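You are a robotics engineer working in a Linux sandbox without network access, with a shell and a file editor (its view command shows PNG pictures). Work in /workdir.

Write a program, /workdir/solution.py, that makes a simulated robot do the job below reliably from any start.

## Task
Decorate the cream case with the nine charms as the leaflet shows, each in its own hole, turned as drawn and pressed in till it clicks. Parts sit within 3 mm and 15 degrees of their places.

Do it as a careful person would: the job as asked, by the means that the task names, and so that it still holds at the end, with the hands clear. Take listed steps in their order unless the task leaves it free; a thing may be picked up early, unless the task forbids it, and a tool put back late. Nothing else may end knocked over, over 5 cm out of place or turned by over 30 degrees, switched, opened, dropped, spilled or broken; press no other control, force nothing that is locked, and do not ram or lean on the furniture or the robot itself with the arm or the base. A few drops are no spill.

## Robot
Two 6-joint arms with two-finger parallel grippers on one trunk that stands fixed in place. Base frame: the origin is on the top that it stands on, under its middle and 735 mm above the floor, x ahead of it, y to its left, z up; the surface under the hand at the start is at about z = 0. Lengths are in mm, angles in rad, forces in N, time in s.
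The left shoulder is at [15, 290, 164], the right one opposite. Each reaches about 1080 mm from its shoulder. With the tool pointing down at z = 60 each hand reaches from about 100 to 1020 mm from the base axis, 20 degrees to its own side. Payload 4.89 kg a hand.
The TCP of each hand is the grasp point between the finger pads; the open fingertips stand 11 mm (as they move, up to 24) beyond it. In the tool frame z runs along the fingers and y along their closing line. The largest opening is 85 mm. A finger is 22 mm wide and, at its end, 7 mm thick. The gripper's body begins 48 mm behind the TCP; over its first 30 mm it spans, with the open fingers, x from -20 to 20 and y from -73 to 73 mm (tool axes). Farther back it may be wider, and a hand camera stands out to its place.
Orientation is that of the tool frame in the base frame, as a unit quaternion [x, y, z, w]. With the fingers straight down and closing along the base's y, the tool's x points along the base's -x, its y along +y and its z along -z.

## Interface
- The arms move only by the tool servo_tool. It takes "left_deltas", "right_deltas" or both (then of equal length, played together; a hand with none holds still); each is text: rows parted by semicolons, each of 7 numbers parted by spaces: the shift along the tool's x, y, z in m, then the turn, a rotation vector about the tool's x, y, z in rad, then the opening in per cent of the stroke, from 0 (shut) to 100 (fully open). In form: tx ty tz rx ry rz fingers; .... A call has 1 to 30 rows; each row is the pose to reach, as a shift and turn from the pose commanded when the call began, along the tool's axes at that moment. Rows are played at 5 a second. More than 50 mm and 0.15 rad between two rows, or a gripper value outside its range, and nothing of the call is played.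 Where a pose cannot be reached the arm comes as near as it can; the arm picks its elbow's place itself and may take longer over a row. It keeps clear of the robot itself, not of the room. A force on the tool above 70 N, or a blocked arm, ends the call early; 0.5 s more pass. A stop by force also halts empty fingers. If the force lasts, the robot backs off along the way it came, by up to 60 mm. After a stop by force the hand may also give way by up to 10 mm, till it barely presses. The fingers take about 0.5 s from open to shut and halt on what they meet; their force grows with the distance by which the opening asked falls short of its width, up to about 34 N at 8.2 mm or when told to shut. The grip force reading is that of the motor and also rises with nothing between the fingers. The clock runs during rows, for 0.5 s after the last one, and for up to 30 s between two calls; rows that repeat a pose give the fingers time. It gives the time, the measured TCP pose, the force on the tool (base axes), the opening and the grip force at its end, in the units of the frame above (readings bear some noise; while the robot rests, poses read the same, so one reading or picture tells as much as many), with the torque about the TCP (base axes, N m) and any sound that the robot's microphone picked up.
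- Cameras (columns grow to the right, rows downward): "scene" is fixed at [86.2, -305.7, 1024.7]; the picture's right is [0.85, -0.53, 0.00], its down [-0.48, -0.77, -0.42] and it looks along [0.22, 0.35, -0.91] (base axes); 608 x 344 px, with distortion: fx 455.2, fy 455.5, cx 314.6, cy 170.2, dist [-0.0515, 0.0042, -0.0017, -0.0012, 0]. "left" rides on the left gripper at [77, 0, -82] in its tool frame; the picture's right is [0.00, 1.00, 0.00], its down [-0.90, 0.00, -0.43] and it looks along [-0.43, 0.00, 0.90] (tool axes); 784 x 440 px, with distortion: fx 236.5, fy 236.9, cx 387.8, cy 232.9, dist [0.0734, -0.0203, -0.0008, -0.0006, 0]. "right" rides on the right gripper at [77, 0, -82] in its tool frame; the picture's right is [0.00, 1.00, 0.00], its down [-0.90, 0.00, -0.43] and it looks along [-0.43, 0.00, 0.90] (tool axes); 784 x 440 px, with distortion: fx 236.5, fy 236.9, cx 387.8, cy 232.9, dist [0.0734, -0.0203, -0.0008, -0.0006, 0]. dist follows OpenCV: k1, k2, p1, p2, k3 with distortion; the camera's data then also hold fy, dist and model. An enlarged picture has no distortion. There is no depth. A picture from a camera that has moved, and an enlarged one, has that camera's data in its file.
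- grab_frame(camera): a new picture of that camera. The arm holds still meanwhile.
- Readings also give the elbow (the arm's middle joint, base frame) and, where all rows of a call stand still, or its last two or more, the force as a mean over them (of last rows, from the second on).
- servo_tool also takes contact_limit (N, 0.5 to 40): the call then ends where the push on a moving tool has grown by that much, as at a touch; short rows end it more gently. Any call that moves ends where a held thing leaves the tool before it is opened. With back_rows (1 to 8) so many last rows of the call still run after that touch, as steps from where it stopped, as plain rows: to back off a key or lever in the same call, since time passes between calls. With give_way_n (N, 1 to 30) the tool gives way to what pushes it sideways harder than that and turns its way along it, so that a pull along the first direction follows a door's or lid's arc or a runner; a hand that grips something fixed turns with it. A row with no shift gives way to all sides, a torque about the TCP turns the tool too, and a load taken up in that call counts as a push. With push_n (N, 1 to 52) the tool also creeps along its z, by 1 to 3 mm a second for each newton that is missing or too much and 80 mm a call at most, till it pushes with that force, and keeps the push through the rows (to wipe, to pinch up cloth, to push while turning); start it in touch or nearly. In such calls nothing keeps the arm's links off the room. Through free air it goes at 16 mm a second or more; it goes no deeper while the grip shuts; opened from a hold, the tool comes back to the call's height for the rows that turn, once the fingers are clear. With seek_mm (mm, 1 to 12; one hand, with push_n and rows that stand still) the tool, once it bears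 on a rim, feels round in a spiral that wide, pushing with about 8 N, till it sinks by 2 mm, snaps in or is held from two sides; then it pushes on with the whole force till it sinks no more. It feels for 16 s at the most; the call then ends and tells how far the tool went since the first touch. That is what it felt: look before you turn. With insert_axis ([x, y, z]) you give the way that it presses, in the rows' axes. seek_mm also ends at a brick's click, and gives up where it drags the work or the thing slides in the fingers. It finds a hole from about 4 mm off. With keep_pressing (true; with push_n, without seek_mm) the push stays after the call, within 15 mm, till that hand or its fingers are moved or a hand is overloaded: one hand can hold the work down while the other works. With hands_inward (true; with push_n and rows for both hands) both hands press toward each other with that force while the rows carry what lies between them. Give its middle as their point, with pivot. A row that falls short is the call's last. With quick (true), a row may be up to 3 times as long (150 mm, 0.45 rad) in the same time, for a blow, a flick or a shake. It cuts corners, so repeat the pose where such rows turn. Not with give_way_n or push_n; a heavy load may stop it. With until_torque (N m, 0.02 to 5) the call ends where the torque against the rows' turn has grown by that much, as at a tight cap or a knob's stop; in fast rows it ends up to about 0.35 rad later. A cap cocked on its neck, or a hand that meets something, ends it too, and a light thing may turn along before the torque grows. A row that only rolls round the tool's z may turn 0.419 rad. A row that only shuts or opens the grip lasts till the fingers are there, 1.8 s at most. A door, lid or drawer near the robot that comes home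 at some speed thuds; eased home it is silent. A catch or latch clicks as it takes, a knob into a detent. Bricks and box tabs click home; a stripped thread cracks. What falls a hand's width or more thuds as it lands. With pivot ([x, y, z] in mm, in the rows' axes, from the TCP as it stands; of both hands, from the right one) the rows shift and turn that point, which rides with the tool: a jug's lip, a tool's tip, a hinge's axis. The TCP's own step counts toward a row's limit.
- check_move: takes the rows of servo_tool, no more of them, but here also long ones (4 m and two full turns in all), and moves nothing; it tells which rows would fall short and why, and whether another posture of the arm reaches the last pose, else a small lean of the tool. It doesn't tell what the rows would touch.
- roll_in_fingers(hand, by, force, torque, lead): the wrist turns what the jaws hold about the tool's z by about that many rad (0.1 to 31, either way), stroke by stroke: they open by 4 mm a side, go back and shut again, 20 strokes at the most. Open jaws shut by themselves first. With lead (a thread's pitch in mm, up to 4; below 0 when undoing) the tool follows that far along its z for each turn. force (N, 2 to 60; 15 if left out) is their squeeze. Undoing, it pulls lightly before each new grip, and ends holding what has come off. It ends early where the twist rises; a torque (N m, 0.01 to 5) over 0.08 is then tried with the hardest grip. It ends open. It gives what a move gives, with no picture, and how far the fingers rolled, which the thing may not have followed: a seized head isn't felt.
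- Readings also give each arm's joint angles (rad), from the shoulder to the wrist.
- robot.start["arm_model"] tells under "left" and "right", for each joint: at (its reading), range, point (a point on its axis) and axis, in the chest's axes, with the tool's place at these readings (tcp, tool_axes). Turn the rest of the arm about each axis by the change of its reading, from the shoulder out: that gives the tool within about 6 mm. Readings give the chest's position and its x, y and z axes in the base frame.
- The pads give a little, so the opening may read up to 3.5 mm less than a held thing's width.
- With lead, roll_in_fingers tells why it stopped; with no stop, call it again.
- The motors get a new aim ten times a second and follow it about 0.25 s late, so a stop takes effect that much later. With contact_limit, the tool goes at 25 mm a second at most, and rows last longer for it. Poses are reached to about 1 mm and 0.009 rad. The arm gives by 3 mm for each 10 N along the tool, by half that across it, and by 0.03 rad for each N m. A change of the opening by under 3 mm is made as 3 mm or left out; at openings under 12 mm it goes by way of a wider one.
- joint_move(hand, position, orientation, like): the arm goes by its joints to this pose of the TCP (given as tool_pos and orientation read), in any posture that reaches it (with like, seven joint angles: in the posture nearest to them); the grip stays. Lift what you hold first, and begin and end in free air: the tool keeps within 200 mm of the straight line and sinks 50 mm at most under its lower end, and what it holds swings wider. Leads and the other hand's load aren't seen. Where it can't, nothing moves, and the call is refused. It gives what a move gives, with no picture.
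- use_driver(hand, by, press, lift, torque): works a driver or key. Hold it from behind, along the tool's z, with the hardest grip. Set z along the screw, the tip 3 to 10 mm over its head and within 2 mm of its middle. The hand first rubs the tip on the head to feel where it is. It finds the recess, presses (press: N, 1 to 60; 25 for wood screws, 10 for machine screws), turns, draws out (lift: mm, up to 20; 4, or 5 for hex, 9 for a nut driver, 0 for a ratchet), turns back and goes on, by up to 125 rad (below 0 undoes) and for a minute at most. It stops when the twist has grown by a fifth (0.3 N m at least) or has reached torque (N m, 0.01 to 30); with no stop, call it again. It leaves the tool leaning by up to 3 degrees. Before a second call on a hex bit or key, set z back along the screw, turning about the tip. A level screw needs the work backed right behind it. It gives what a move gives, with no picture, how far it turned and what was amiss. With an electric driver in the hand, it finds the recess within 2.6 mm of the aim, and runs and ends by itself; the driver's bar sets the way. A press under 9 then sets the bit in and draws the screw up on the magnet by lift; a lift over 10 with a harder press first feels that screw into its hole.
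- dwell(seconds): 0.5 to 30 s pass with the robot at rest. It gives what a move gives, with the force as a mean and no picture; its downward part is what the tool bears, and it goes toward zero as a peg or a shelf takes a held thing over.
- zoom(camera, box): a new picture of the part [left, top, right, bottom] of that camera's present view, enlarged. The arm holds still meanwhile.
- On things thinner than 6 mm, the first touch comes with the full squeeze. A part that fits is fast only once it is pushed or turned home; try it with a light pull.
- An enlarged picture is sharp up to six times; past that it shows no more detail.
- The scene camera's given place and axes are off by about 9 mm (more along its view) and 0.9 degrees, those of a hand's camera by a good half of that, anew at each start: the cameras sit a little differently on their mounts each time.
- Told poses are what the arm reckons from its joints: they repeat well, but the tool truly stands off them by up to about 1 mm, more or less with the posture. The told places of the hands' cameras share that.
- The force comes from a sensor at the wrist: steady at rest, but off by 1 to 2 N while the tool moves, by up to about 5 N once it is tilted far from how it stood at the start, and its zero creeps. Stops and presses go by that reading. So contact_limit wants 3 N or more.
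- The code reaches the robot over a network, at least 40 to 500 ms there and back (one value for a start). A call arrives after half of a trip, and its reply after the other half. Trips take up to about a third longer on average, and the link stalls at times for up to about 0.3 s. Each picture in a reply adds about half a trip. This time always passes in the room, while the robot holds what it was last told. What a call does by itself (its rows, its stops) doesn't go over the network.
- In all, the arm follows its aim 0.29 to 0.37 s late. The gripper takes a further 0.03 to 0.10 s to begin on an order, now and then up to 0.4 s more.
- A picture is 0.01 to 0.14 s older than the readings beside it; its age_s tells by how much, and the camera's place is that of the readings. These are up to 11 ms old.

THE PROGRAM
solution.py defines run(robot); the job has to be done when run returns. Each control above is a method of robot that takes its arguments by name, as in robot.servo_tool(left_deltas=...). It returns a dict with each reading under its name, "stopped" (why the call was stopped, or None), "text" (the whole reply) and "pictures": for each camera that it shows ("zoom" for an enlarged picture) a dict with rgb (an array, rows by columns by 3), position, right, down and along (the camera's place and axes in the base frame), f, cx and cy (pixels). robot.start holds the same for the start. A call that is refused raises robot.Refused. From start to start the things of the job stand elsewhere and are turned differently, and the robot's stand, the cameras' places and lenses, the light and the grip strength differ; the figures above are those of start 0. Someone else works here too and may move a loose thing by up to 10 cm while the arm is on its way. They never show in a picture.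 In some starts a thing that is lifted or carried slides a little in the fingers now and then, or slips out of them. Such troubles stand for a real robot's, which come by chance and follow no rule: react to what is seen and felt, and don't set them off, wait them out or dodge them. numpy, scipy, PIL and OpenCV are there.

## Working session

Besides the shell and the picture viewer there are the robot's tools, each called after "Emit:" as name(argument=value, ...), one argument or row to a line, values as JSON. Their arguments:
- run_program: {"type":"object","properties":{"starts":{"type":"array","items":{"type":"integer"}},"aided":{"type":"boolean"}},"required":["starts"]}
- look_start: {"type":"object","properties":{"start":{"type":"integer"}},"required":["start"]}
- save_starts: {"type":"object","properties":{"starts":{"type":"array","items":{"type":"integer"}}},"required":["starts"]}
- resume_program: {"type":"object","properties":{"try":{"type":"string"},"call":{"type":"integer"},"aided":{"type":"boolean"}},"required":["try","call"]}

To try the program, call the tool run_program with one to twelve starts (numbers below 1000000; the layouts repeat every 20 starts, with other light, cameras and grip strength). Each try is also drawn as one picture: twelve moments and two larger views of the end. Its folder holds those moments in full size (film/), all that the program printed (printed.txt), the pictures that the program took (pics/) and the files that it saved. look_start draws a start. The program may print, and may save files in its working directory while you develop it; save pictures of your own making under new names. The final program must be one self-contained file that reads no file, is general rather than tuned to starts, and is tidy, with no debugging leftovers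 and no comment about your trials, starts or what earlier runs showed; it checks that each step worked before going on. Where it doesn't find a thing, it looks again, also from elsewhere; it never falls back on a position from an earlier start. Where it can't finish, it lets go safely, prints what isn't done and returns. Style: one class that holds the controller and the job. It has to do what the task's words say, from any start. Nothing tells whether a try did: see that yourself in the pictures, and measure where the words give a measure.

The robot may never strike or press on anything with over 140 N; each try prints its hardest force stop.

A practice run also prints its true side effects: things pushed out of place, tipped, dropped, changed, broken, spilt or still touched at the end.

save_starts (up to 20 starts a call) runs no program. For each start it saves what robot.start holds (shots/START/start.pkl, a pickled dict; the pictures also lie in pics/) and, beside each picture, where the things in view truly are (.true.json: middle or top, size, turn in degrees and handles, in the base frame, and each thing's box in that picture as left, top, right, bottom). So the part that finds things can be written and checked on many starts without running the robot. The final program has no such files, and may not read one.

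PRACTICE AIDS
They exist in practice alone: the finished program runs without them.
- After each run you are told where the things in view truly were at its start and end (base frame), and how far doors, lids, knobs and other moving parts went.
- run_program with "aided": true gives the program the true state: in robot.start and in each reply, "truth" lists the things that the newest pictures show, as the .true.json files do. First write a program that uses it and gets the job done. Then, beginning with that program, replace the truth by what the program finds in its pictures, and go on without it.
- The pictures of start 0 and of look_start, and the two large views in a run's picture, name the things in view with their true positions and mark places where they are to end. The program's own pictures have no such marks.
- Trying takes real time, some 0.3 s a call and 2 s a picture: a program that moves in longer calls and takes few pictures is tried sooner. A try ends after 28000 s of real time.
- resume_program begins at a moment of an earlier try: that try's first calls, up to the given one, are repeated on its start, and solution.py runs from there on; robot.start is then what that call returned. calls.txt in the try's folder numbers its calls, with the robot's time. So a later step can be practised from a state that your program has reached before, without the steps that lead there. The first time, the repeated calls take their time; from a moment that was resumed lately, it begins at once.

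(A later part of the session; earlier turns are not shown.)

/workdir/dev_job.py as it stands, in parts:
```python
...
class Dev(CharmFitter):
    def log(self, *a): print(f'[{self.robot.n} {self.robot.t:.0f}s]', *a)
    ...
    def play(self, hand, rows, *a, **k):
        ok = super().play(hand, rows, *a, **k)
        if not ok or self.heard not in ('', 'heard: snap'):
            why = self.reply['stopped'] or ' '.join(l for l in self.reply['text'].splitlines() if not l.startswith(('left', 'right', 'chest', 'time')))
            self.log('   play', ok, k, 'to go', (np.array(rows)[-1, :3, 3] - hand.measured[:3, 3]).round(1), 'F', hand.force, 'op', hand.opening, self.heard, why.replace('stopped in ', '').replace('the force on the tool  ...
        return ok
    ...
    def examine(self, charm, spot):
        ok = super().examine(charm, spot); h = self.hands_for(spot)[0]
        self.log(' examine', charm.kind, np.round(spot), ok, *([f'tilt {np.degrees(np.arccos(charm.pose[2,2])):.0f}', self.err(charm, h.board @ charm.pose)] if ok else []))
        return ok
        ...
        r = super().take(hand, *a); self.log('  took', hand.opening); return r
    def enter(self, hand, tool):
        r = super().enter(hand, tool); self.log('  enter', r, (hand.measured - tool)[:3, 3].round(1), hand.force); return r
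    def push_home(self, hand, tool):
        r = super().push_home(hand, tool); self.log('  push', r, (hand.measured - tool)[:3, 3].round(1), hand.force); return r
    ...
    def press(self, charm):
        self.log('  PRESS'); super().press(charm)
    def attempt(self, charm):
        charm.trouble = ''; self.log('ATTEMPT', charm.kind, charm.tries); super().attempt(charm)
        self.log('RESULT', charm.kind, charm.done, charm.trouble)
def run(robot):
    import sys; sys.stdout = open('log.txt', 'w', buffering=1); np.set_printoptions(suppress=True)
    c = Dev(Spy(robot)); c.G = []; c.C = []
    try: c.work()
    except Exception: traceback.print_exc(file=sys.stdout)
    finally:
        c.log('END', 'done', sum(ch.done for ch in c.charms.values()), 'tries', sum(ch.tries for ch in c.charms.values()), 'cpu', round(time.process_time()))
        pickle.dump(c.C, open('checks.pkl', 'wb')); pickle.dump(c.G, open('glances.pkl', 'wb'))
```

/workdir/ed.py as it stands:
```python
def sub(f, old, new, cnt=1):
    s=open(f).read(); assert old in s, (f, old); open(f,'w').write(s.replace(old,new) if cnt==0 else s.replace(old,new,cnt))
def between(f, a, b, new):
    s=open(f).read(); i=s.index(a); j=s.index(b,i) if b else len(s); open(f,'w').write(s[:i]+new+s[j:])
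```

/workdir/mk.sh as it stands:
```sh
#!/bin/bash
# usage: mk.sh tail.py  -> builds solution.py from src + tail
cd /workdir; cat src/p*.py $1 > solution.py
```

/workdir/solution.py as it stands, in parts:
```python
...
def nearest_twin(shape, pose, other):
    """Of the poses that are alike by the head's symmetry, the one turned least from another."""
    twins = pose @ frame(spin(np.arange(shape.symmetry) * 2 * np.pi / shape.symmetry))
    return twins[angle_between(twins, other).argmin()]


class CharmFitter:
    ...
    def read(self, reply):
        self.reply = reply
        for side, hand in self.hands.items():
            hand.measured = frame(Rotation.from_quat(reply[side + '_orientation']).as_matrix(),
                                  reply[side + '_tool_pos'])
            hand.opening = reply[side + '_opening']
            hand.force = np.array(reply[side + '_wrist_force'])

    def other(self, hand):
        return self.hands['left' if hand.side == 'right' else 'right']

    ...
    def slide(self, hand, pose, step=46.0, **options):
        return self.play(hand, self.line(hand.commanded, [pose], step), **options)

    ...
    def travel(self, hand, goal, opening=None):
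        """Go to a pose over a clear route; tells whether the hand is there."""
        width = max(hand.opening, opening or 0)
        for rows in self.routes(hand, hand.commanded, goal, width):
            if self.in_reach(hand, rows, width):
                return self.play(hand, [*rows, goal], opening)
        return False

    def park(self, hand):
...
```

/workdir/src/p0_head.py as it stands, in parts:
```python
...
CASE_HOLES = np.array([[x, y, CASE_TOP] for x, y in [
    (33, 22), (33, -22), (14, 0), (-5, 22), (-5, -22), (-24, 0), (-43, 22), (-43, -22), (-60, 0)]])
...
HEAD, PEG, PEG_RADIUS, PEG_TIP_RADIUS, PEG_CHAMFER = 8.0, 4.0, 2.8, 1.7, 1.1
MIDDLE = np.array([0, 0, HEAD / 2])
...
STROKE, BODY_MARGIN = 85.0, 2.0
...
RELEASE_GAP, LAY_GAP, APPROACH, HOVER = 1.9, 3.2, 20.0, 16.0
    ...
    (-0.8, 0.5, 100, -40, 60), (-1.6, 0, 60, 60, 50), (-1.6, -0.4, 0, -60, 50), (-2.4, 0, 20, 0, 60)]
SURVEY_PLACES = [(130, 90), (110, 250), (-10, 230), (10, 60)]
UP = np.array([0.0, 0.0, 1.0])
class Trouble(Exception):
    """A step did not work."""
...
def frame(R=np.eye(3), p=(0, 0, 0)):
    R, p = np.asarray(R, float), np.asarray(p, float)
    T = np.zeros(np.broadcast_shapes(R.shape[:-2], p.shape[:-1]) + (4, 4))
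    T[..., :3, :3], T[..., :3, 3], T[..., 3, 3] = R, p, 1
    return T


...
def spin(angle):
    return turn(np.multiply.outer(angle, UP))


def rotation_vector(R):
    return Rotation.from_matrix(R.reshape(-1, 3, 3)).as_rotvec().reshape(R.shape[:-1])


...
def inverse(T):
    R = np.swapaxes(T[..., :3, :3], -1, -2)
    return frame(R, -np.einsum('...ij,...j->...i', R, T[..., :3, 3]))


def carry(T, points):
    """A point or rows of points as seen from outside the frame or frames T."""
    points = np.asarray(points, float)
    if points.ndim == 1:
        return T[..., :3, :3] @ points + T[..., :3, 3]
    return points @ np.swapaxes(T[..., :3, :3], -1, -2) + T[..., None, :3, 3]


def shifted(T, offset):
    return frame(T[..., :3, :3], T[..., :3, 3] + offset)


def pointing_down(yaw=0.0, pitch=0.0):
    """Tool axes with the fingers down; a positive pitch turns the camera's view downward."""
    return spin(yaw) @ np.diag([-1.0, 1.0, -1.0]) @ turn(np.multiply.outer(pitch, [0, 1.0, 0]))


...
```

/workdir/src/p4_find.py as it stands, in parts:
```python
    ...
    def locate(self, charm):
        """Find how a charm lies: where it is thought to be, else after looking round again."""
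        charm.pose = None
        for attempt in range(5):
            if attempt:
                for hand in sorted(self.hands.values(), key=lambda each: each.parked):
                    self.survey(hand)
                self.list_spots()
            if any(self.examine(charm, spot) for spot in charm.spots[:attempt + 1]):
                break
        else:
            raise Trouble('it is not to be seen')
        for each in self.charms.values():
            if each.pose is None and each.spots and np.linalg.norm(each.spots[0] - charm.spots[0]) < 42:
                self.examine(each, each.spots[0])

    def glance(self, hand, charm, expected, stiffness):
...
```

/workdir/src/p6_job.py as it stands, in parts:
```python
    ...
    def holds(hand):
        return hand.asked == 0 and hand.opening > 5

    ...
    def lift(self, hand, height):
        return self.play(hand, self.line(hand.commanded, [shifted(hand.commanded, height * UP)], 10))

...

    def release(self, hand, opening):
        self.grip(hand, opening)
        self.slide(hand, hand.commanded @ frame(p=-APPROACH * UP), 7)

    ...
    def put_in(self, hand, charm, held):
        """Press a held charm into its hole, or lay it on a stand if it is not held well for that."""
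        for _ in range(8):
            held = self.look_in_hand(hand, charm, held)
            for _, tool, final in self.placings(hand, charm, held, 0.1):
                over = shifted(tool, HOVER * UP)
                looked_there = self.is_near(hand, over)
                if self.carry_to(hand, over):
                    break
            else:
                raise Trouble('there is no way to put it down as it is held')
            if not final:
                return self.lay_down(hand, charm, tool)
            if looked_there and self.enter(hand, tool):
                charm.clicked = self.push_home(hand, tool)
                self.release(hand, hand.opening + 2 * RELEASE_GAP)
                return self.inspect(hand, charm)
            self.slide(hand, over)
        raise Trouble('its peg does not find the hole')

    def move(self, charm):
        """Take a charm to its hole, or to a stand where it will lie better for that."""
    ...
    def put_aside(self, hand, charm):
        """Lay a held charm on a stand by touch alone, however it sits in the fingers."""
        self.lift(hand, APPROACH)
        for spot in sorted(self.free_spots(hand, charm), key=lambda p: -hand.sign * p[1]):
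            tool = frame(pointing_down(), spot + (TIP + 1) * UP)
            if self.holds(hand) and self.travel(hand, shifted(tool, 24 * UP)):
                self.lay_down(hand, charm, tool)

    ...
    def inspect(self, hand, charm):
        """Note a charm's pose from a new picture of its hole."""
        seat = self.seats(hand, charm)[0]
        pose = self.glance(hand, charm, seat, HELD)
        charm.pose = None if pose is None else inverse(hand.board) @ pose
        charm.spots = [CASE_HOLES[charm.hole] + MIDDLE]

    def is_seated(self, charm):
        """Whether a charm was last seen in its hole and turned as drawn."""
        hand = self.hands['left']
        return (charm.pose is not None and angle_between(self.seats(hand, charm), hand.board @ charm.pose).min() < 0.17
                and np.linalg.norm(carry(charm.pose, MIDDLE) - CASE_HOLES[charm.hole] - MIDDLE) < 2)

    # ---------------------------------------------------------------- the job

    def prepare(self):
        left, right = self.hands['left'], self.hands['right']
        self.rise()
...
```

```bash
cd /workdir && python lg.py runs/021_start0 | cut -c1-420; grep -E "OFF|SEEK|AFTER|push" runs/021_start0/log.txt | cut -c1-330
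```

```text
== runs/021_start0
90 flower 0: t0 l HOLE w16.4 g5.0 l0 s0 r5.6 OFF [-1.6  1.5  0. ] [-1.3  0.6  2.8] [ 0.7 -0.5  0.4] [120 False {'pressing': True, 'push_n': 20, 'seek_mm': 3, 'insert_axis': [0.03530994284820786, 0.07486212574975008, 0.9965685475993524]} to go [-1.3 1.2 3.7] F [-0.1 -0.7 2.1]] SEEK 4.3 [-0.  -0.6 -0.9] [-0.1 -0.7  2.1] the left tool went since the first to AFTER [0.  0.1 0.2] [-0.5 -0.4  1.1] NOCLICK PRESS NOCLICK => 
137 star 0: NOTFOUND S S t90 l st50 w18.3 g3.8 l11 s80 r2.2 => False
201 star 1: t29 l HOLE w18.3 g3.2 l29 s0 r4.9 [224 False {} to go [-11.7 -72.5 -10.7] F [ 0.3 -0.2 -0.2] op 0.0 row 5 (left hand): the held thing left the tool] => False it slipped out of the fingers
224 star 2: NOTFOUND S S t31 NOTFOUND => False no grasp of it is in reach
279 star 3: t29 NOTFOUND => False no grasp of it is in reach
297 star 4: t29 NOTFOUND => False no grasp of it is in reach
315 star 5: t30 NOTFOUND => False no grasp of it is in reach
333 star 6: t30 NOTFOUND => False no grasp of it is in reach
351 star 7: t28 NOTFOUND => False no grasp of it is in reach
369 heart 0: t30 r HOLE w17.9 g2.8 l1 s30 r4.4 OFF [ 0.2 -2.6  0. ] [-0.3 -2.2  3.8] [-0.9 -0.4  1. ] [400 False {'pressing': True, 'push_n': 20, 'seek_mm': 3, 'insert_axis': [0.5057639024776323, 0.005005623446332593, 0.8626574167562181]} to go [-0.7 -2.5 3.8] F [-1.6 -0.7 1.5] SEEK 4.9 [0.4 0.3 0. ] [-1.6 -0.7  1.5] the right tool went since the first touc AFTER [0. 0. 0.] [-1.3 -0.8  0.3] NOCLICK PRESS NOCLICK => T
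417 diamond 0: t2 nb l HOLE w12.0 g5.0 l2 s0 r5.9 OFF [1.1 1.4 0. ] [1.8 0.9 3.7] [ 0.  -0.1  0.6] [456 False {'pressing': True, 'push_n': 20, 'seek_mm': 3, 'insert_axis': [0.02588909816075898, -0.07137618232090491, 0.9971134314578843]} to go [1.4 1.6 3.7] F [ 0.8 -0.4 0.9]] SEEK 5.3 [ 0.4 -0.7 -0. ] [ 0.8 -0.4  0.9] the left tool went since the first to AFTER [0. 0. 0.] [ 0.3 -0.7  0.4] NOCLICK PRESS [466 False {'co
501 raindrop 1: t33 r HOLE w18.6 g3.1 l13 s20 r1.8 OFF [-2.2 -0.4  0. ] [-2.5 -0.3  3.3] [-0.5  1.   0.6] [530 False {'pressing': True, 'push_n': 20, 'seek_mm': 3, 'insert_axis': [0.3340947491286181, 0.061850515751665044, 0.9405079544086472]} to go [-2.1 0.6 3.5] F [-0.8 0.6 1.5] ] SEEK 4.0 [-0.4 -0.9 -0.2] [-0.8  0.6  1.5] the right tool went since the first t AFTER [0. 0. 0.] [-1.1  0.9  0.4] NOCLICK PRESS [540 Fal
547 clover 0: t43 l HOLE w18.1 g3.6 l43 s0 r2.2 OFF [ 2.2 -1.4  0. ] [ 1.7 -0.7  0.9] [-0.7 -0.3  6.2] => True
584 hexagon 0: t1 r HOLE w15.3 g5.0 l1 s0 r6.2 OFF [-0.5  1.7  0. ] [0.4 2.3 3.4] [0.2 0.2 1.4] [618 False {'pressing': True, 'push_n': 20, 'seek_mm': 3, 'insert_axis': [0.0312737123636866, 0.0037562811179033804, 0.9995037995261228]} to go [-0.3 2.1 3.7] F [-1. 0.1 1.2] ] SEEK 4.2 [ 0.7  0.2 -0.3] [-1.   0.1  1.2] the right tool went since the first t AFTER [0.1 0.2 0. ] [-1.2 -0.2  0.7] NOCLICK PRESS NOCLICK => True
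635 sun 0: NOTFOUND S S NOTFOUND t1 l HOLE w17.4 g4.0 l10 s10 r5.6 OFF [-1. -2.  0.] [-0.7 -2.2  3.6] [ 0.2 -0.9  1.4] [714 False {'pressing': True, 'push_n': 20, 'seek_mm': 3, 'insert_axis': [-0.10893537060068001, -0.017206677518995062, 0.9938999020428814]} to go [-1.7 -2.6 3.8] F [ 0.2 -1.2 ] SEEK 6.0 [ 1.   0.4 -0.2] [ 0.2 -1.2  2.6] the left tool went since the first to AFTER [0. 0. 0.] [ 0.1 -1.7  1.2] NOCLICK P
731 arrow 0: t49 r HOLE w18.3 g0.5 l21 s30 r1.7 OFF [2.4 0.9 0. ] [3.1 0.5 3.8] [-1.8  1.4  0.8] [763 False {'pressing': True, 'push_n': 20, 'seek_mm': 3, 'insert_axis': [0.5534939029817277, 0.007655728028808965, 0.8328180408651105]} to go [3. 0. 3.9] F [-0.9 0.6 1.5] op ] SEEK 5.1 [ 0.1  0.5 -0.1] [-0.9  0.6  1.5] the right tool went since the first t AFTER [0. 0. 0.] [-1.4  0.5  1.3] NOCLICK PRESS NOCLICK => True
END done 8 tries 17 cpu 100
[119 131s]   OFF [-1.6  1.5  0. ] [-1.3  0.6  2.8] [ 0.7 -0.5  0.4]
[120 135s]    play False {'pressing': True, 'push_n': 20, 'seek_mm': 3, 'insert_axis': [0.03530994284820786, 0.07486212574975008, 0.9965685475993524]} to go [-1.3  1.2  3.7] F [-0.1 -0.7  2.1] op 16.4 heard: snap row 2 (left hand): it sank and bears again, or is held from two sides
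[120 135s]   SEEK 4.3 [-0.  -0.6 -0.9] [-0.1 -0.7  2.1] the left tool went since the first touch: [1.4, -1.6, -3.6] heard: snap stopped in row 2 (left hand): it sank and bears again, or is held from two sides; the commanded pose is now the measured one
[121 136s]   AFTER [0.  0.1 0.2] [-0.5 -0.4  1.1]
[124 140s]   push False [ 0.6  0.  -0. ] [-0.4 -0.4  2.3]
[133 153s]   push False [-0.1 -0.2  0.7] [ 0.1 -0.6  0.8]
[399 453s]   OFF [ 0.2 -2.6  0. ] [-0.3 -2.2  3.8] [-0.9 -0.4  1. ]
[400 458s]    play False {'pressing': True, 'push_n': 20, 'seek_mm': 3, 'insert_axis': [0.5057639024776323, 0.005005623446332593, 0.8626574167562181]} to go [-0.7 -2.5  3.8] F [-1.6 -0.7  1.5] op 17.7 heard: snap row 2 (right hand): it sank and bears again, or is held from two sides
[400 458s]   SEEK 4.9 [0.4 0.3 0. ] [-1.6 -0.7  1.5] the right tool went since the first touch: [0.3, 2.4, -3.6] heard: snap stopped in row 2 (right hand): it sank and bears again, or is held from two sides; the commanded pose is now the measured one
[401 459s]   AFTER [0. 0. 0.] [-1.3 -0.8  0.3]
[404 463s]   push False [0.  0.1 0.1] [0.6 0.  0.2]
[413 474s]   push False [-0.2 -0.5  0.4] [-1.2 -0.2  0.9]
[455 524s]   OFF [1.1 1.4 0. ] [1.8 0.9 3.7] [ 0.  -0.1  0.6]
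[456 529s]    play False {'pressing': True, 'push_n': 20, 'seek_mm': 3, 'insert_axis': [0.02588909816075898, -0.07137618232090491, 0.9971134314578843]} to go [1.4 1.6 3.7] F [ 0.8 -0.4  0.9] op 12.5 heard: snap row 2 (left hand): it sank and bears again, or is held from two sides
[456 529s]   SEEK 5.3 [ 0.4 -0.7 -0. ] [ 0.8 -0.4  0.9] the left tool went since the first touch: [-1.5, -1.3, -3.5] heard: snap stopped in row 2 (left hand): it sank and bears again, or is held from two sides; the commanded pose is now the measured one
[457 530s]   AFTER [0. 0. 0.] [ 0.3 -0.7  0.4]
[460 534s]   push False [ 0.  -0.1 -0.4] [-0.3  0.4  0.5]
[469 546s]   push False [-0.5  0.3  0.7] [ 1.9 -1.1  2.2]
[529 618s]   OFF [-2.2 -0.4  0. ] [-2.5 -0.3  3.3] [-0.5  1.   0.6]
[530 622s]    play False {'pressing': True, 'push_n': 20, 'seek_mm': 3, 'insert_axis': [0.3340947491286181, 0.061850515751665044, 0.9405079544086472]} to go [-2.1  0.6  3.5] F [-0.8  0.6  1.5] op 18.7 heard: snap row 2 (right hand): it sank and bears again, or is held from two sides
[530 622s]   SEEK 4.0 [-0.4 -0.9 -0.2] [-0.8  0.6  1.5] the right tool went since the first touch: [2.2, -0.5, -3.5] heard: snap stopped in row 2 (right hand): it sank and bears again, or is held from two sides; the commanded pose is now the measured one
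[531 623s]   AFTER [0. 0. 0.] [-1.1  0.9  0.4]
[534 627s]   push False [ 0.2 -0.1 -0.3] [-1.   0.5  0.7]
[543 641s]   push False [ 0.  -0.2  0.5] [0.2 1.  3.3]
[579 689s]   OFF [ 2.2 -1.4  0. ] [ 1.7 -0.7  0.9] [-0.7 -0.3  6.2]
[581 691s]   push True [-0.2  0.  -0.3] [ 0.3 -0.9  1.2]
[617 736s]   OFF [-0.5  1.7  0. ] [0.4 2.3 3.4] [0.2 0.2 1.4]
[618 740s]    play False {'pressing': True, 'push_n': 20, 'seek_mm': 3, 'insert_axis': [0.0312737123636866, 0.0037562811179033804, 0.9995037995261228]} to go [-0.3  2.1  3.7] F [-1.   0.1  1.2] op 15.6 heard: snap row 2 (right hand): it sank and bears again, or is held from two sides
[618 740s]   SEEK 4.2 [ 0.7  0.2 -0.3] [-1.   0.1  1.2] the right tool went since the first touch: [0.5, -2.2, -3.5] heard: snap stopped in row 2 (right hand): it sank and bears again, or is held from two sides; the commanded pose is now the measured one
[619 741s]   AFTER [0.1 0.2 0. ] [-1.2 -0.2  0.7]
[622 745s]   push False [-0.1 -0.3 -0.8] [ 0.2  2.  -0.7]
[631 757s]   push False [0.1 0.2 0.5] [-0.4 -0.7  1.3]
[713 853s]   OFF [-1. -2.  0.] [-0.7 -2.2  3.6] [ 0.2 -0.9  1.4]
[714 859s]    play False {'pressing': True, 'push_n': 20, 'seek_mm': 3, 'insert_axis': [-0.10893537060068001, -0.017206677518995062, 0.9938999020428814]} to go [-1.7 -2.6  3.8] F [ 0.2 -1.2  2.6] op 17.9 heard: snap row 2 (left hand): it sank and bears again, or is held from two sides
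[714 859s]   SEEK 6.0 [ 1.   0.4 -0.2] [ 0.2 -1.2  2.6] the left tool went since the first touch: [1.5, 2.5, -3.6] heard: snap stopped in row 2 (left hand): it sank and bears again, or is held from two sides; the commanded pose is now the measured one
[715 860s]   AFTER [0. 0. 0.] [ 0.1 -1.7  1.2]
[718 864s]   push False [ 0.1 -0.3 -0.6] [-0.1 -1.   1.2]
[727 878s]   push False [0.  0.5 0.7] [ 0.1 -1.7  2.3]
[762 921s]   OFF [2.4 0.9 0. ] [3.1 0.5 3.8] [-1.8  1.4  0.8]
[763 926s]    play False {'pressing': True, 'push_n': 20, 'seek_mm': 3, 'insert_axis': [0.5534939029817277, 0.007655728028808965, 0.8328180408651105]} to go [3.  0.  3.9] F [-0.9  0.6  1.5] op 18.7 heard: snap row 2 (right hand): it sank and bears again, or is held from two sides
[763 926s]   SEEK 5.1 [ 0.1  0.5 -0.1] [-0.9  0.6  1.5] the right tool went since the first touch: [-2.7, -0.3, -3.7] heard: snap stopped in row 2 (right hand): it sank and bears again, or is held from two sides; the commanded pose is now the measured one
[764 928s]   AFTER [0. 0. 0.] [-1.4  0.5  1.3]
[767 931s]   push False [ 0.3 -0.6 -2.2] [-1.1  0.4  1.5]
[776 945s]   push False [0.2 0.1 0.6] [-0.5 -0.4  2.6]
```

```bash
cd /workdir && export OMP_NUM_THREADS=1 OPENBLAS_NUM_THREADS=1 && cat > /tmp/e2.py <<'E'
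from ed import *
f='src/p6_job.py'
between(f, "    def enter(self", "    def release(self", '''    def insert(self, hand, tool):
        """Lower the held charm's peg into its hole, feel for it if need be, and push; tells whether it clicked."""
        def height():
            return hand.measured[2, 3] - tool[2, 3]

        self.slide(hand, shifted(tool, (PEG + 2.5) * UP), 5, contact_limit=6)
        self.slide(hand, shifted(tool, -UP), 1.5, pressing=True, contact_limit=8)
        if PEG / 2 < height() < PEG + 3:
            self.play(hand, [hand.commanded] * 2, pressing=True, push_n=20, seek_mm=3.5,
                      insert_axis=(-tool[2, :3]).tolist())
            hand.commanded = hand.measured
            if 'snap' in self.heard:
                return True
            tool = shifted(hand.measured, -height() * UP)
        return height() <= PEG / 2 and self.push_home(hand, tool)

''')
sub(f, '''            if looked_there and self.enter(hand, tool):
                charm.clicked = self.push_home(hand, tool)
                self.release(hand, hand.opening + 2 * RELEASE_GAP)
                return self.inspect(hand, charm)
            self.slide(hand, over)
''', '''            if looked_there:
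                charm.clicked = self.insert(hand, tool)
                if charm.clicked or hand.measured[2, 3] - tool[2, 3] <= PEG / 2:
                    self.release(hand, hand.opening + 2 * RELEASE_GAP)
                    return self.inspect(hand, charm)
                self.lift(hand, HOVER - PEG)
''')
between(f, "    def is_seated(self", "    # ---------------------------------------------------------------- the job", '''    def is_seated(self, charm):
        """Whether a charm was last seen in its hole and turned as drawn."""
        if charm.pose is None:
            return False
        drawn = frame(spin(charm.turn - np.pi / 2), CASE_HOLES[charm.hole])
        error = inverse(drawn) @ nearest_twin(charm.shape, charm.pose, drawn)
        twist = rotation_vector(error[:3, :3])
        return np.linalg.norm(carry(error, MIDDLE) - MIDDLE) < 2.2 and np.abs(twist).max() < 0.22

''')
between(f, "    def attempt(self", None, '''    def attempt(self, charm):
        """Bring a charm one move nearer to sitting in its hole, and note whether it does."""
        try:
            self.locate(charm)
            if not self.is_seated(charm):
                self.move(charm)
            if self.is_seated(charm) and not charm.clicked:
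                self.press(charm)
            charm.done = self.is_seated(charm)
        except (Trouble, self.robot.Refused) as trouble:
            charm.trouble = str(trouble)
            for hand in self.hands.values():
                if self.holds(hand):
                    self.put_aside(hand, charm)
        charm.tries += 1

    def decorate(self):
        """Do the leaflet's steps in their order, a row of three charms in each."""
        order = sorted(self.charms.values(), key=lambda each: (each.hole // 3, -each.hole))
        for step in (order[:3], order[3:6], order[6:]):
            while not all(charm.done for charm in step):
                charm = min((each for each in step if not each.done), key=lambda each: each.tries // 6)
                if charm.tries >= MOST_TRIES:
                    raise Trouble(f'the {charm.kind} charm cannot be put in: {charm.trouble}')
                self.attempt(charm)

    def review(self):
        """Look at the finished case once more; a charm that does not show in its seat is not done."""
        for hand in sorted(self.hands.values(), key=lambda each: each.parked):
            self.park(self.other(hand))
            if self.travel(hand, frame(pointing_down(0, 0.1), carry(hand.board, [40, 0, 85])), STROKE):
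                for charm in self.charms.values():
                    self.inspect(hand, charm)
                    charm.done = self.is_seated(charm)
                return

    def withdraw(self):
        for hand in sorted(self.hands.values(), key=lambda each: each.parked):
            self.park(hand)

    def work(self):
        for stages in ((self.prepare, self.decorate, self.review, self.decorate), (self.withdraw,)):
            try:
                for stage in stages:
                    stage()
            except (Trouble, self.robot.Refused) as trouble:
                print(f'Stopped: {trouble}.')
        missing = [charm.kind for charm in self.charms.values() if not charm.done]
        print(f'Not pressed in: {", ".join(missing)}.' if missing else 'All nine charms are pressed in.')
''')
sub('src/p0_head.py', "SURVEY_PLACES", "MOST_TRIES = 18\nSURVEY_PLACES")
sub('src/p4_find.py', '''            if each.pose is None and each.spots and np.linalg.norm(each.spots[0] - charm.spots[0]) < 42:
                self.examine(each, each.spots[0])
''', '''            while each.pose is None and each.spots and np.linalg.norm(each.spots[0] - charm.spots[0]) < 42:
                if np.linalg.norm(each.spots[0] - charm.spots[0]) < 7 or not self.examine(each, each.spots[0]):
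                    del each.spots[0]
''')
sub('dev_job.py', '''    def enter(self, hand, tool):
        r = super().enter(hand, tool); self.log('  enter', r, (hand.measured - tool)[:3, 3].round(1), hand.force); return r
''', '''    def insert(self, hand, tool):
        r = super().insert(hand, tool); self.log('  enter', r, (hand.measured - tool)[:3, 3].round(1), hand.force); return r
    def review(self):
        self.log('ATTEMPT', 'review', 0); super().review(); bad = [c.kind for c in self.charms.values() if not c.done]
        self.log('RESULT', 'review', not bad, *bad)
''')
sub('dev_job.py', "            self.log('   play', ok, k,", "            if 'seek_mm' in k: self.log('  SEEK', self.heard[7:], '' if 'it sank' in why else why[:150]); return ok\n            self.log('   play', ok, k,")
E
PYTHONPATH=. python /tmp/e2.py && ./mk.sh dev_job.py && python -c "import ast;ast.parse(open('solution.py').read())"
```

```text
(no output)
```

Emit:
run_program(
  starts=[1,2,3,4,6,7],
  aided=true,
)

```text
start 1: the program ran to its end; ended at 742 s after 559 calls; force stops 0; side effects: none; picture: runs/022_start1/film.png
truly, at the start (base frame, mm): red heart charm middle [458.0, -139.0, 12.0], turned -89.0 degrees; yellow star charm middle [219.0, -81.0, 12.0], turned -177.0 degrees; pink flower charm middle [218.0, -202.0, 12.0], turned -48.0 degrees; green clover charm middle [355.0, 255.0, 12.0], turned 100.0 degrees; blue raindrop charm middle [394.0, -229.0, 12.0], turned -164.0 degrees; purple diamond charm middle [222.0, 228.0, 12.0], turned -69.0 degrees; black arrow charm middle [276.0, -269.0, 6.0], turned 43.0 degrees; orange sun charm middle [206.0, 151.0, 12.0], turned -34.0 degrees; teal hexagon charm middle [233.0, 99.0, 12.0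], turned -32.0 degrees; charm case leaflet middle [637.0, -70.0, 133.0], turned -89.0 degrees; charm stand middle [345.0, -153.0, 12.0], turned -90.0 degrees; cream charm case middle [340.0, 5.0, 25.0], turned -90.0 degrees; steel case form middle [340.0, 5.0, 17.0], turned -90.0 degrees; charm case board middle [340.0, 5.0, 3.0], turned -90.0 degrees; charm stand middle [345.0, 163.0, 12.0], turned -90.0 degrees
truly, at the end (base frame, mm): red heart charm middle [373.0, 27.0, 34.0], turned -90.0 degrees; yellow star charm middle [373.0, -18.0, 34.0], turned -162.0 degrees; pink flower charm middle [354.0, 5.0, 34.0], turned -29.0 degrees; green clover charm middle [335.0, 27.0, 34.0], turned -180.0 degrees; blue raindrop charm middle [336.0, -17.0, 34.0], turned -88.0 degrees; purple diamond charm middle [316.0, 5.0, 34.0], turned 87.0 degrees; black arrow charm middle [298.0, 27.0, 34.0], turned -91.0 degrees; orange sun charm middle [297.0, -17.0, 34.0], turned -151.0 degrees; teal hexagon charm middle [280.0, 5.0, 34.0], turned 29.0 degrees; charm stand middle [345.0, 163.0, 12.0], turned -90.0 degrees; charm stand middle [345.0, -152.0, 12.0], turned -90.0 degrees

start 2: the program ran to its end; ended at 765 s after 644 calls; force stops 0; side effects: none; picture: runs/022_start2/film.png
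truly, at the start (base frame, mm): red heart charm middle [418.0, -133.0, 12.0], turned -147.0 degrees; yellow star charm middle [170.0, 59.0, 12.0], turned -15.0 degrees; green clover charm middle [192.0, 243.0, 12.0], turned 93.0 degrees; blue raindrop charm middle [419.0, -174.0, 12.0], turned 100.0 degrees; purple diamond charm middle [406.0, 250.0, 12.0], turned 37.0 degrees; black arrow charm middle [276.0, -249.0, 12.0], turned 40.0 degrees; orange sun charm middle [362.0, 303.0, 6.0], turned 78.0 degrees; teal hexagon charm middle [283.0, 247.0, 12.0], turned -116.0 degrees; charm case leaflet middle [558.0, 59.0, 133.0], turned -86.0 degrees; cream charm case middle [290.0, 5.0, 25.0], turned -90.0 degrees; charm stand middle [295.0, 163.0, 12.0], turned -90.0 degrees; steel case form middle [290.0, 5.0, 17.0], turned -90.0 degrees; charm case board middle [290.0, 5.0, 3.0], turned -90.0 degrees; charm stand middle [295.0, -152.0, 12.0], turned -90.0 degrees
truly, at the end (base frame, mm): red heart charm middle [323.0, 28.0, 34.0], turned -90.0 degrees; yellow star charm middle [324.0, -16.0, 34.0], turned -18.0 degrees; pink flower charm middle [304.0, 6.0, 34.0], turned 150.0 degrees; green clover charm middle [285.0, 28.0, 34.0], turned 89.0 degrees; blue raindrop charm middle [286.0, -16.0, 34.0], turned -90.0 degrees; purple diamond charm middle [266.0, 6.0, 34.0], turned 90.0 degrees; black arrow charm middle [248.0, 28.0, 34.0], turned -90.0 degrees; orange sun charm middle [247.0, -16.0, 34.0], turned 90.0 degrees; teal hexagon charm middle [230.0, 6.0, 34.0], turned -31.0 degrees; charm stand middle [295.0, 163.0, 12.0], turned -90.0 degrees; charm stand middle [295.0, -152.0, 12.0], turned -90.0 degrees

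start 3: the program ran to its end; ended at 785 s after 636 calls; force stops 0; side effects: none; picture: runs/022_start3/film.png
truly, at the start (base frame, mm): red heart charm middle [404.0, -238.0, 12.0], turned -67.0 degrees; yellow star charm middle [257.0, 270.0, 6.0], turned -178.0 degrees; pink flower charm middle [227.0, 155.0, 12.0], turned 106.0 degrees; green clover charm middle [387.0, 252.0, 12.0], turned 165.0 degrees; blue raindrop charm middle [491.0, -49.0, 6.0], turned -54.0 degrees; purple diamond charm middle [425.0, 130.0, 20.0], turned -30.0 degrees; black arrow charm middle [360.0, -297.0, 6.0], turned 76.0 degrees; orange sun charm middle [250.0, 225.0, 12.0], turned 178.0 degrees; teal hexagon charm middle [352.0, 252.0, 12.0], turned 28.0 degrees; charm case leaflet middle [615.0, 52.0, 133.0], turned -91.0 degrees; charm stand middle [345.0, 163.0, 12.0], turned -90.0 degrees; cream charm case middle [340.0, 5.0, 25.0], turned -90.0 degrees; steel case form middle [340.0, 5.0, 17.0], turned -90.0 degrees; charm case board middle [340.0, 5.0, 3.0], turned -90.0 degrees; charm stand middle [345.0, -152.0, 12.0], turned -90.0 degrees
truly, at the end (base frame, mm): red heart charm middle [373.0, 27.0, 34.0], turned -88.0 degrees; yellow star charm middle [374.0, -17.0, 34.0], turned -89.0 degrees; pink flower charm middle [354.0, 5.0, 34.0], turned 90.0 degrees; green clover charm middle [335.0, 27.0, 34.0], turned 91.0 degrees; blue raindrop charm middle [336.0, -17.0, 34.0], turned -89.0 degrees; purple diamond charm middle [316.0, 5.0, 34.0], turned -90.0 degrees; black arrow charm middle [298.0, 27.0, 34.0], turned -88.0 degrees; orange sun charm middle [297.0, -17.0, 34.0], turned -30.0 degrees; teal hexagon charm middle [280.0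, 5.0, 34.0], turned 90.0 degrees; charm stand middle [345.0, -152.0, 12.0], turned -90.0 degrees; charm stand middle [345.0, 163.0, 12.0], turned -90.0 degrees

start 4: the program ran to its end; ended at 999 s after 825 calls; force stops 0; side effects: none; picture: runs/022_start4/film.png
truly, at the start (base frame, mm): red heart charm middle [273.0, -217.0, 6.0], turned -48.0 degrees; yellow star charm middle [235.0, 286.0, 12.0], turned -119.0 degrees; green clover charm middle [211.0, -40.0, 12.0], turned 152.0 degrees; blue raindrop charm middle [433.0, -128.0, 5.0], turned 16.0 degrees; purple diamond charm middle [183.0, 245.0, 12.0], turned -79.0 degrees; black arrow charm middle [414.0, -95.0, 12.0], turned -9.0 degrees; orange sun charm middle [322.0, 297.0, 12.0], turned -18.0 degrees; teal hexagon charm middle [272.0, 149.0, 12.0], turned 105.0 degrees; charm case leaflet middle [581.0, 47.0, 133.0], turned -88.0 degrees; cream charm case middle [290.0, 55.0, 25.0], turned -90.0 degrees; charm stand middle [295.0, 212.0, 12.0], turned -90.0 degrees; steel case form middle [290.0, 55.0, 17.0], turned -90.0 degrees; charm case board middle [290.0, 55.0, 3.0], turned -90.0 degrees
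truly, at the end (base frame, mm): red heart charm middle [323.0, 77.0, 34.0], turned -91.0 degrees; yellow star charm middle [322.0, 32.0, 34.0], turned 126.0 degrees; pink flower charm middle [304.0, 55.0, 34.0], turned 150.0 degrees; green clover charm middle [285.0, 77.0, 34.0], turned -179.0 degrees; blue raindrop charm middle [286.0, 32.0, 34.0], turned -92.0 degrees; purple diamond charm middle [266.0, 55.0, 34.0], turned 90.0 degrees; black arrow charm middle [248.0, 77.0, 34.0], turned -90.0 degrees; orange sun charm middle [247.0, 33.0, 34.0], turned 89.0 degrees; teal hexagon charm middle [230.0, 55.0, 34.0], turned -29.0 degrees; charm stand middle [295.0, 212.0, 12.0], turned -90.0 degrees; charm stand middle [295.0, -103.0, 12.0], turned -90.0 degrees

start 6: the program ran to its end; ended at 538 s after 455 calls; force stops 0; side effects: none; picture: runs/022_start6/film.png
truly, at the start (base frame, mm): red heart charm middle [351.0, -229.0, 12.0], turned 106.0 degrees; yellow star charm middle [223.0, 112.0, 12.0], turned -32.0 degrees; pink flower charm middle [239.0, -193.0, 15.0], turned 88.0 degrees; green clover charm middle [209.0, 190.0, 12.0], turned 86.0 degrees; blue raindrop charm middle [284.0, -263.0, 6.0], turned 71.0 degrees; purple diamond charm middle [456.0, 235.0, 12.0], turned 6.0 degrees; black arrow charm middle [271.0, -225.0, 12.0], turned -101.0 degrees; orange sun charm middle [228.0, 255.0, 12.0], turned 21.0 degrees; teal hexagon charm middle [336.0, 251.0, 12.0], turned 83.0 degrees; charm case leaflet middle [617.0, 127.0, 133.0], turned -85.0 degrees; charm stand middle [345.0, -153.0, 12.0], turned -90.0 degrees; cream charm case middle [340.0, 5.0, 25.0], turned -90.0 degrees; steel case form middle [340.0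, 5.0, 17.0], turned -90.0 degrees; charm case board middle [340.0, 5.0, 3.0], turned -90.0 degrees; charm stand middle [345.0, 163.0, 12.0], turned -90.0 degrees
truly, at the end (base frame, mm): red heart charm middle [373.0, 26.0, 34.0], turned -90.0 degrees; yellow star charm middle [374.0, -18.0, 34.0], turned -90.0 degrees; pink flower charm middle [354.0, 4.0, 34.0], turned 91.0 degrees; green clover charm middle [335.0, 26.0, 34.0], turned 0.0 degrees; blue raindrop charm middle [336.0, -18.0, 34.0], turned -90.0 degrees; purple diamond charm middle [316.0, 4.0, 34.0], turned 93.0 degrees; black arrow charm middle [298.0, 26.0, 34.0], turned -90.0 degrees; orange sun charm middle [297.0, -18.0, 34.0], turned 61.0 degrees; teal hexagon charm middle [280.0, 4.0, 34.0], turned 90.0 degrees; charm stand middle [345.0, -153.0, 12.0], turned -90.0 degrees; charm stand middle [345.0, 162.0, 12.0], turned -90.0 degrees; charm case leaflet middle [617.0, 127.0, 133.0], turned -85.0 degrees

start 7: the program ran to its end; ended at 794 s after 560 calls; force stops 0; side effects: none; picture: runs/022_start7/film.png
truly, at the start (base frame, mm): red heart charm middle [407.0, -98.0, 12.0], turned 24.0 degrees; yellow star charm middle [170.0, 263.0, 12.0], turned -89.0 degrees; pink flower charm middle [182.0, 207.0, 12.0], turned -48.0 degrees; green clover charm middle [147.0, 55.0, 6.0], turned -78.0 degrees; blue raindrop charm middle [280.0, -230.0, 6.0], turned 153.0 degrees; purple diamond charm middle [191.0, 143.0, 12.0], turned 176.0 degrees; black arrow charm middle [231.0, -219.0, 6.0], turned -89.0 degrees; orange sun charm middle [274.0, 280.0, 12.0], turned 33.0 degrees; teal hexagon charm middle [145.0, 4.0, 6.0], turned 56.0 degrees; charm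 case leaflet middle [573.0, 33.0, 133.0], turned -92.0 degrees; charm stand middle [295.0, 213.0, 12.0], turned -90.0 degrees; cream charm case middle [290.0, 55.0, 25.0], turned -90.0 degrees; steel case form middle [290.0, 55.0, 17.0], turned -90.0 degrees; charm case board middle [290.0, 55.0, 3.0], turned -90.0 degrees
truly, at the end (base frame, mm): red heart charm middle [324.0, 77.0, 34.0], turned -88.0 degrees; yellow star charm middle [323.0, 32.0, 34.0], turned 125.0 degrees; pink flower charm middle [305.0, 55.0, 34.0], turned -29.0 degrees; green clover charm middle [286.0, 77.0, 34.0], turned -90.0 degrees; blue raindrop charm middle [286.0, 33.0, 34.0], turned -90.0 degrees; purple diamond charm middle [267.0, 55.0, 34.0], turned -85.0 degrees; black arrow charm middle [248.0, 77.0, 34.0], turned -90.0 degrees; orange sun charm middle [248.0, 33.0, 34.0], turned 91.0 degrees; teal hexagon charm middle [231.0, 55.0, 34.0], turned -30.0 degrees; charm stand middle [295.0, 212.0, 12.0], turned -90.0 degrees; charm stand middle [295.0, -103.0, 12.0], turned -90.0 degrees
```

```bash
cd /workdir && python lg.py runs/022_* | cut -c1-330
```

```text
== runs/022_start1
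121 star 0: t0 r HOLE w17.4 g5.0 l0 s0 r6.2 [140 False {} to go [ 0.3 0.1 -0.5] F [ 0. -0.1 0.1] op 0.0 row 2 (right hand): the held thing left the tool] => False it slipped out of the fingers
140 star 1: t30 r HOLE w18.3 g4.0 l30 s0 r5.1 [164 False {} to go [96.5 36.9 -9.7] F [0.4 0. 0.6] op 0.0 row 12 (right hand): the held thing left the tool] => False it slipped out of the fingers
164 star 2: NOTFOUND S S t29 r HOLE w18.3 g2.2 l29 s0 r2.1 => True
267 diamond 0: t0 l HOLE w12.0 g4.0 l10 s10 r6.0 SLID(1.1,22) LAY => False
295 diamond 1: t2 l HOLE w12.0 g5.0 l2 s0 r6.1 SEEK snap => True
430 sun 0: t2 l HOLE w17.4 g5.0 l2 s0 r6.1 LAY => False
526 review 0: => False flower hexagon
All nine charms are pressed in.
END done 9 tries 15 cpu 73
== runs/022_start2
251 diamond 0: t1 l HOLE w12.0 g5.0 l1 s0 r6.1 GNONE => False it has moved
268 diamond 1: NOTFOUND S S t41 l HOLE w12.0 g1.6 l12 s40 r3.2 => True
411 hexagon 0: t1 l HOLE w15.3 g5.0 l1 s0 r5.4 LAY => False its peg does not find the hole
611 review 0: => False flower hexagon
All nine charms are pressed in.
END done 9 tries 17 cpu 82
== runs/022_start3
123 star 0: t29 l HOLE w18.2 g1.7 l4 s30 r2.7 LAY => False
183 heart 0: t29 r HOLE w17.9 g3.0 l19 s10 r2.0 SEEK snap => True
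303 raindrop 2: t38 r HOLE w18.2 g1.7 l38 s0 r1.6 NOCLICK MISS => False
369 clover 0: t1 nb l HOLE w15.6 g5.0 l1 s0 r5.6 SEEK snap => True
475 arrow 0: t176 r st100 w17.8 g3.0 l58 s120 r1.5 [495 False {} to go [-0.1 -0. -0.1] F [ 4. -0.2 -2.9] op 16.0 row 2 (right hand): the held thing left the tool] => False the fingers did not close on it as they should
498 arrow 1: t177 r st100 w18.3 g0.5 l53 s130 r2.1 [516 False {} to go [ 0.2 0.4 -0.4] F [-1.4 1.1 1.6] op 17.3 row 2 (right hand): the held thing left the tool] => False the fingers did not close on it as they should
569 arrow 4: t27 r HOLE w17.8 g2.7 l9 s20 r3.3 SLID(1.2,16) SEEK snap => True
603 review 0: => False flower hexagon
All nine charms are pressed in.
END done 9 tries 19 cpu 80
== runs/022_start4
161 heart 0: t30 r HOLE w15.6 g1.7 l23 s10 r0.8 => True
349 raindrop 0: t37 nb r HOLE w15.4 g0.4 l12 s40 r2.8 => True
653 sun 0: t1 l HOLE w17.4 g4.8 l1 s0 r6.3 LAY => False
680 sun 1: t2 l HOLE w17.4 g4.8 l2 s0 r5.9 LAY => False
740 arrow 0: t2 r HOLE w17.8 g5.0 l2 s0 r5.2 LAY => False
801 review 0: => False flower
All nine charms are pressed in.
END done 9 tries 25 cpu 91
== runs/022_start6
90 flower 0: t51 r HOLE w17.9 g0.8 l14 s40 r2.8 => True
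160 heart 0: t29 r HOLE w17.3 g1.0 l10 s30 r2.7 => True
229 raindrop 0: t2 r HOLE w18.8 g1.9 l2 s0 r1.9 [250 False {} to go [ 0.3 -0. -0.2] F [0.3 0.2 0.3] op 18.7 row 2 (right hand): the held thing left the tool] => True
265 clover 0: t1 l HOLE w15.6 g5.0 l1 s0 r6.3 => False it slipped out of the fingers
413 review 0: => False clover raindrop hexagon
All nine charms are pressed in.
END done 9 tries 13 cpu 60
== runs/022_start7
131 star 0: t1 l HOLE w18.3 g3.4 l20 s20 r6.2 LAY => False
193 heart 0: t29 r HOLE w16.3 g-0.8 l24 s10 r1.1 [213 False {} to go [-0.3 0.1 0.3] F [0. 0.5 0.1] op 16.6 row 2 (right hand): the held thing left the tool] => True
227 diamond 0: t0 l HOLE w12.0 g5.0 l0 s0 r3.7 SLID(0.5,30) LAY => False
255 diamond 1: t39 l HOLE w12.0 g1.8 l29 s10 r2.3 => True
287 raindrop 0: t2 r HOLE w18.8 g4.3 l2 s0 r3.1 [308 False {} to go [ 0.4 -0.1 -0.3] F [-0.2 0.2 0.6] op 18.7 row 2 (right hand): the held thing left the tool] => True
323 clover 0: [327 False {} to go [ 2.6 -2.3 2. ] F [ 0.2 0.3 -0.2] op 25.9] NOTFOUND S S t31 l HOLE w15.6 g4.1 l41 s10 r2.4 => True
427 sun 0: t1 l HOLE w17.4 g4.0 l11 s10 r5.4 SLID(1.0,11) LAY => False
518 review 0: => False flower raindrop hexagon
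All nine charms are pressed in.
END done 9 tries 15 cpu 68
```

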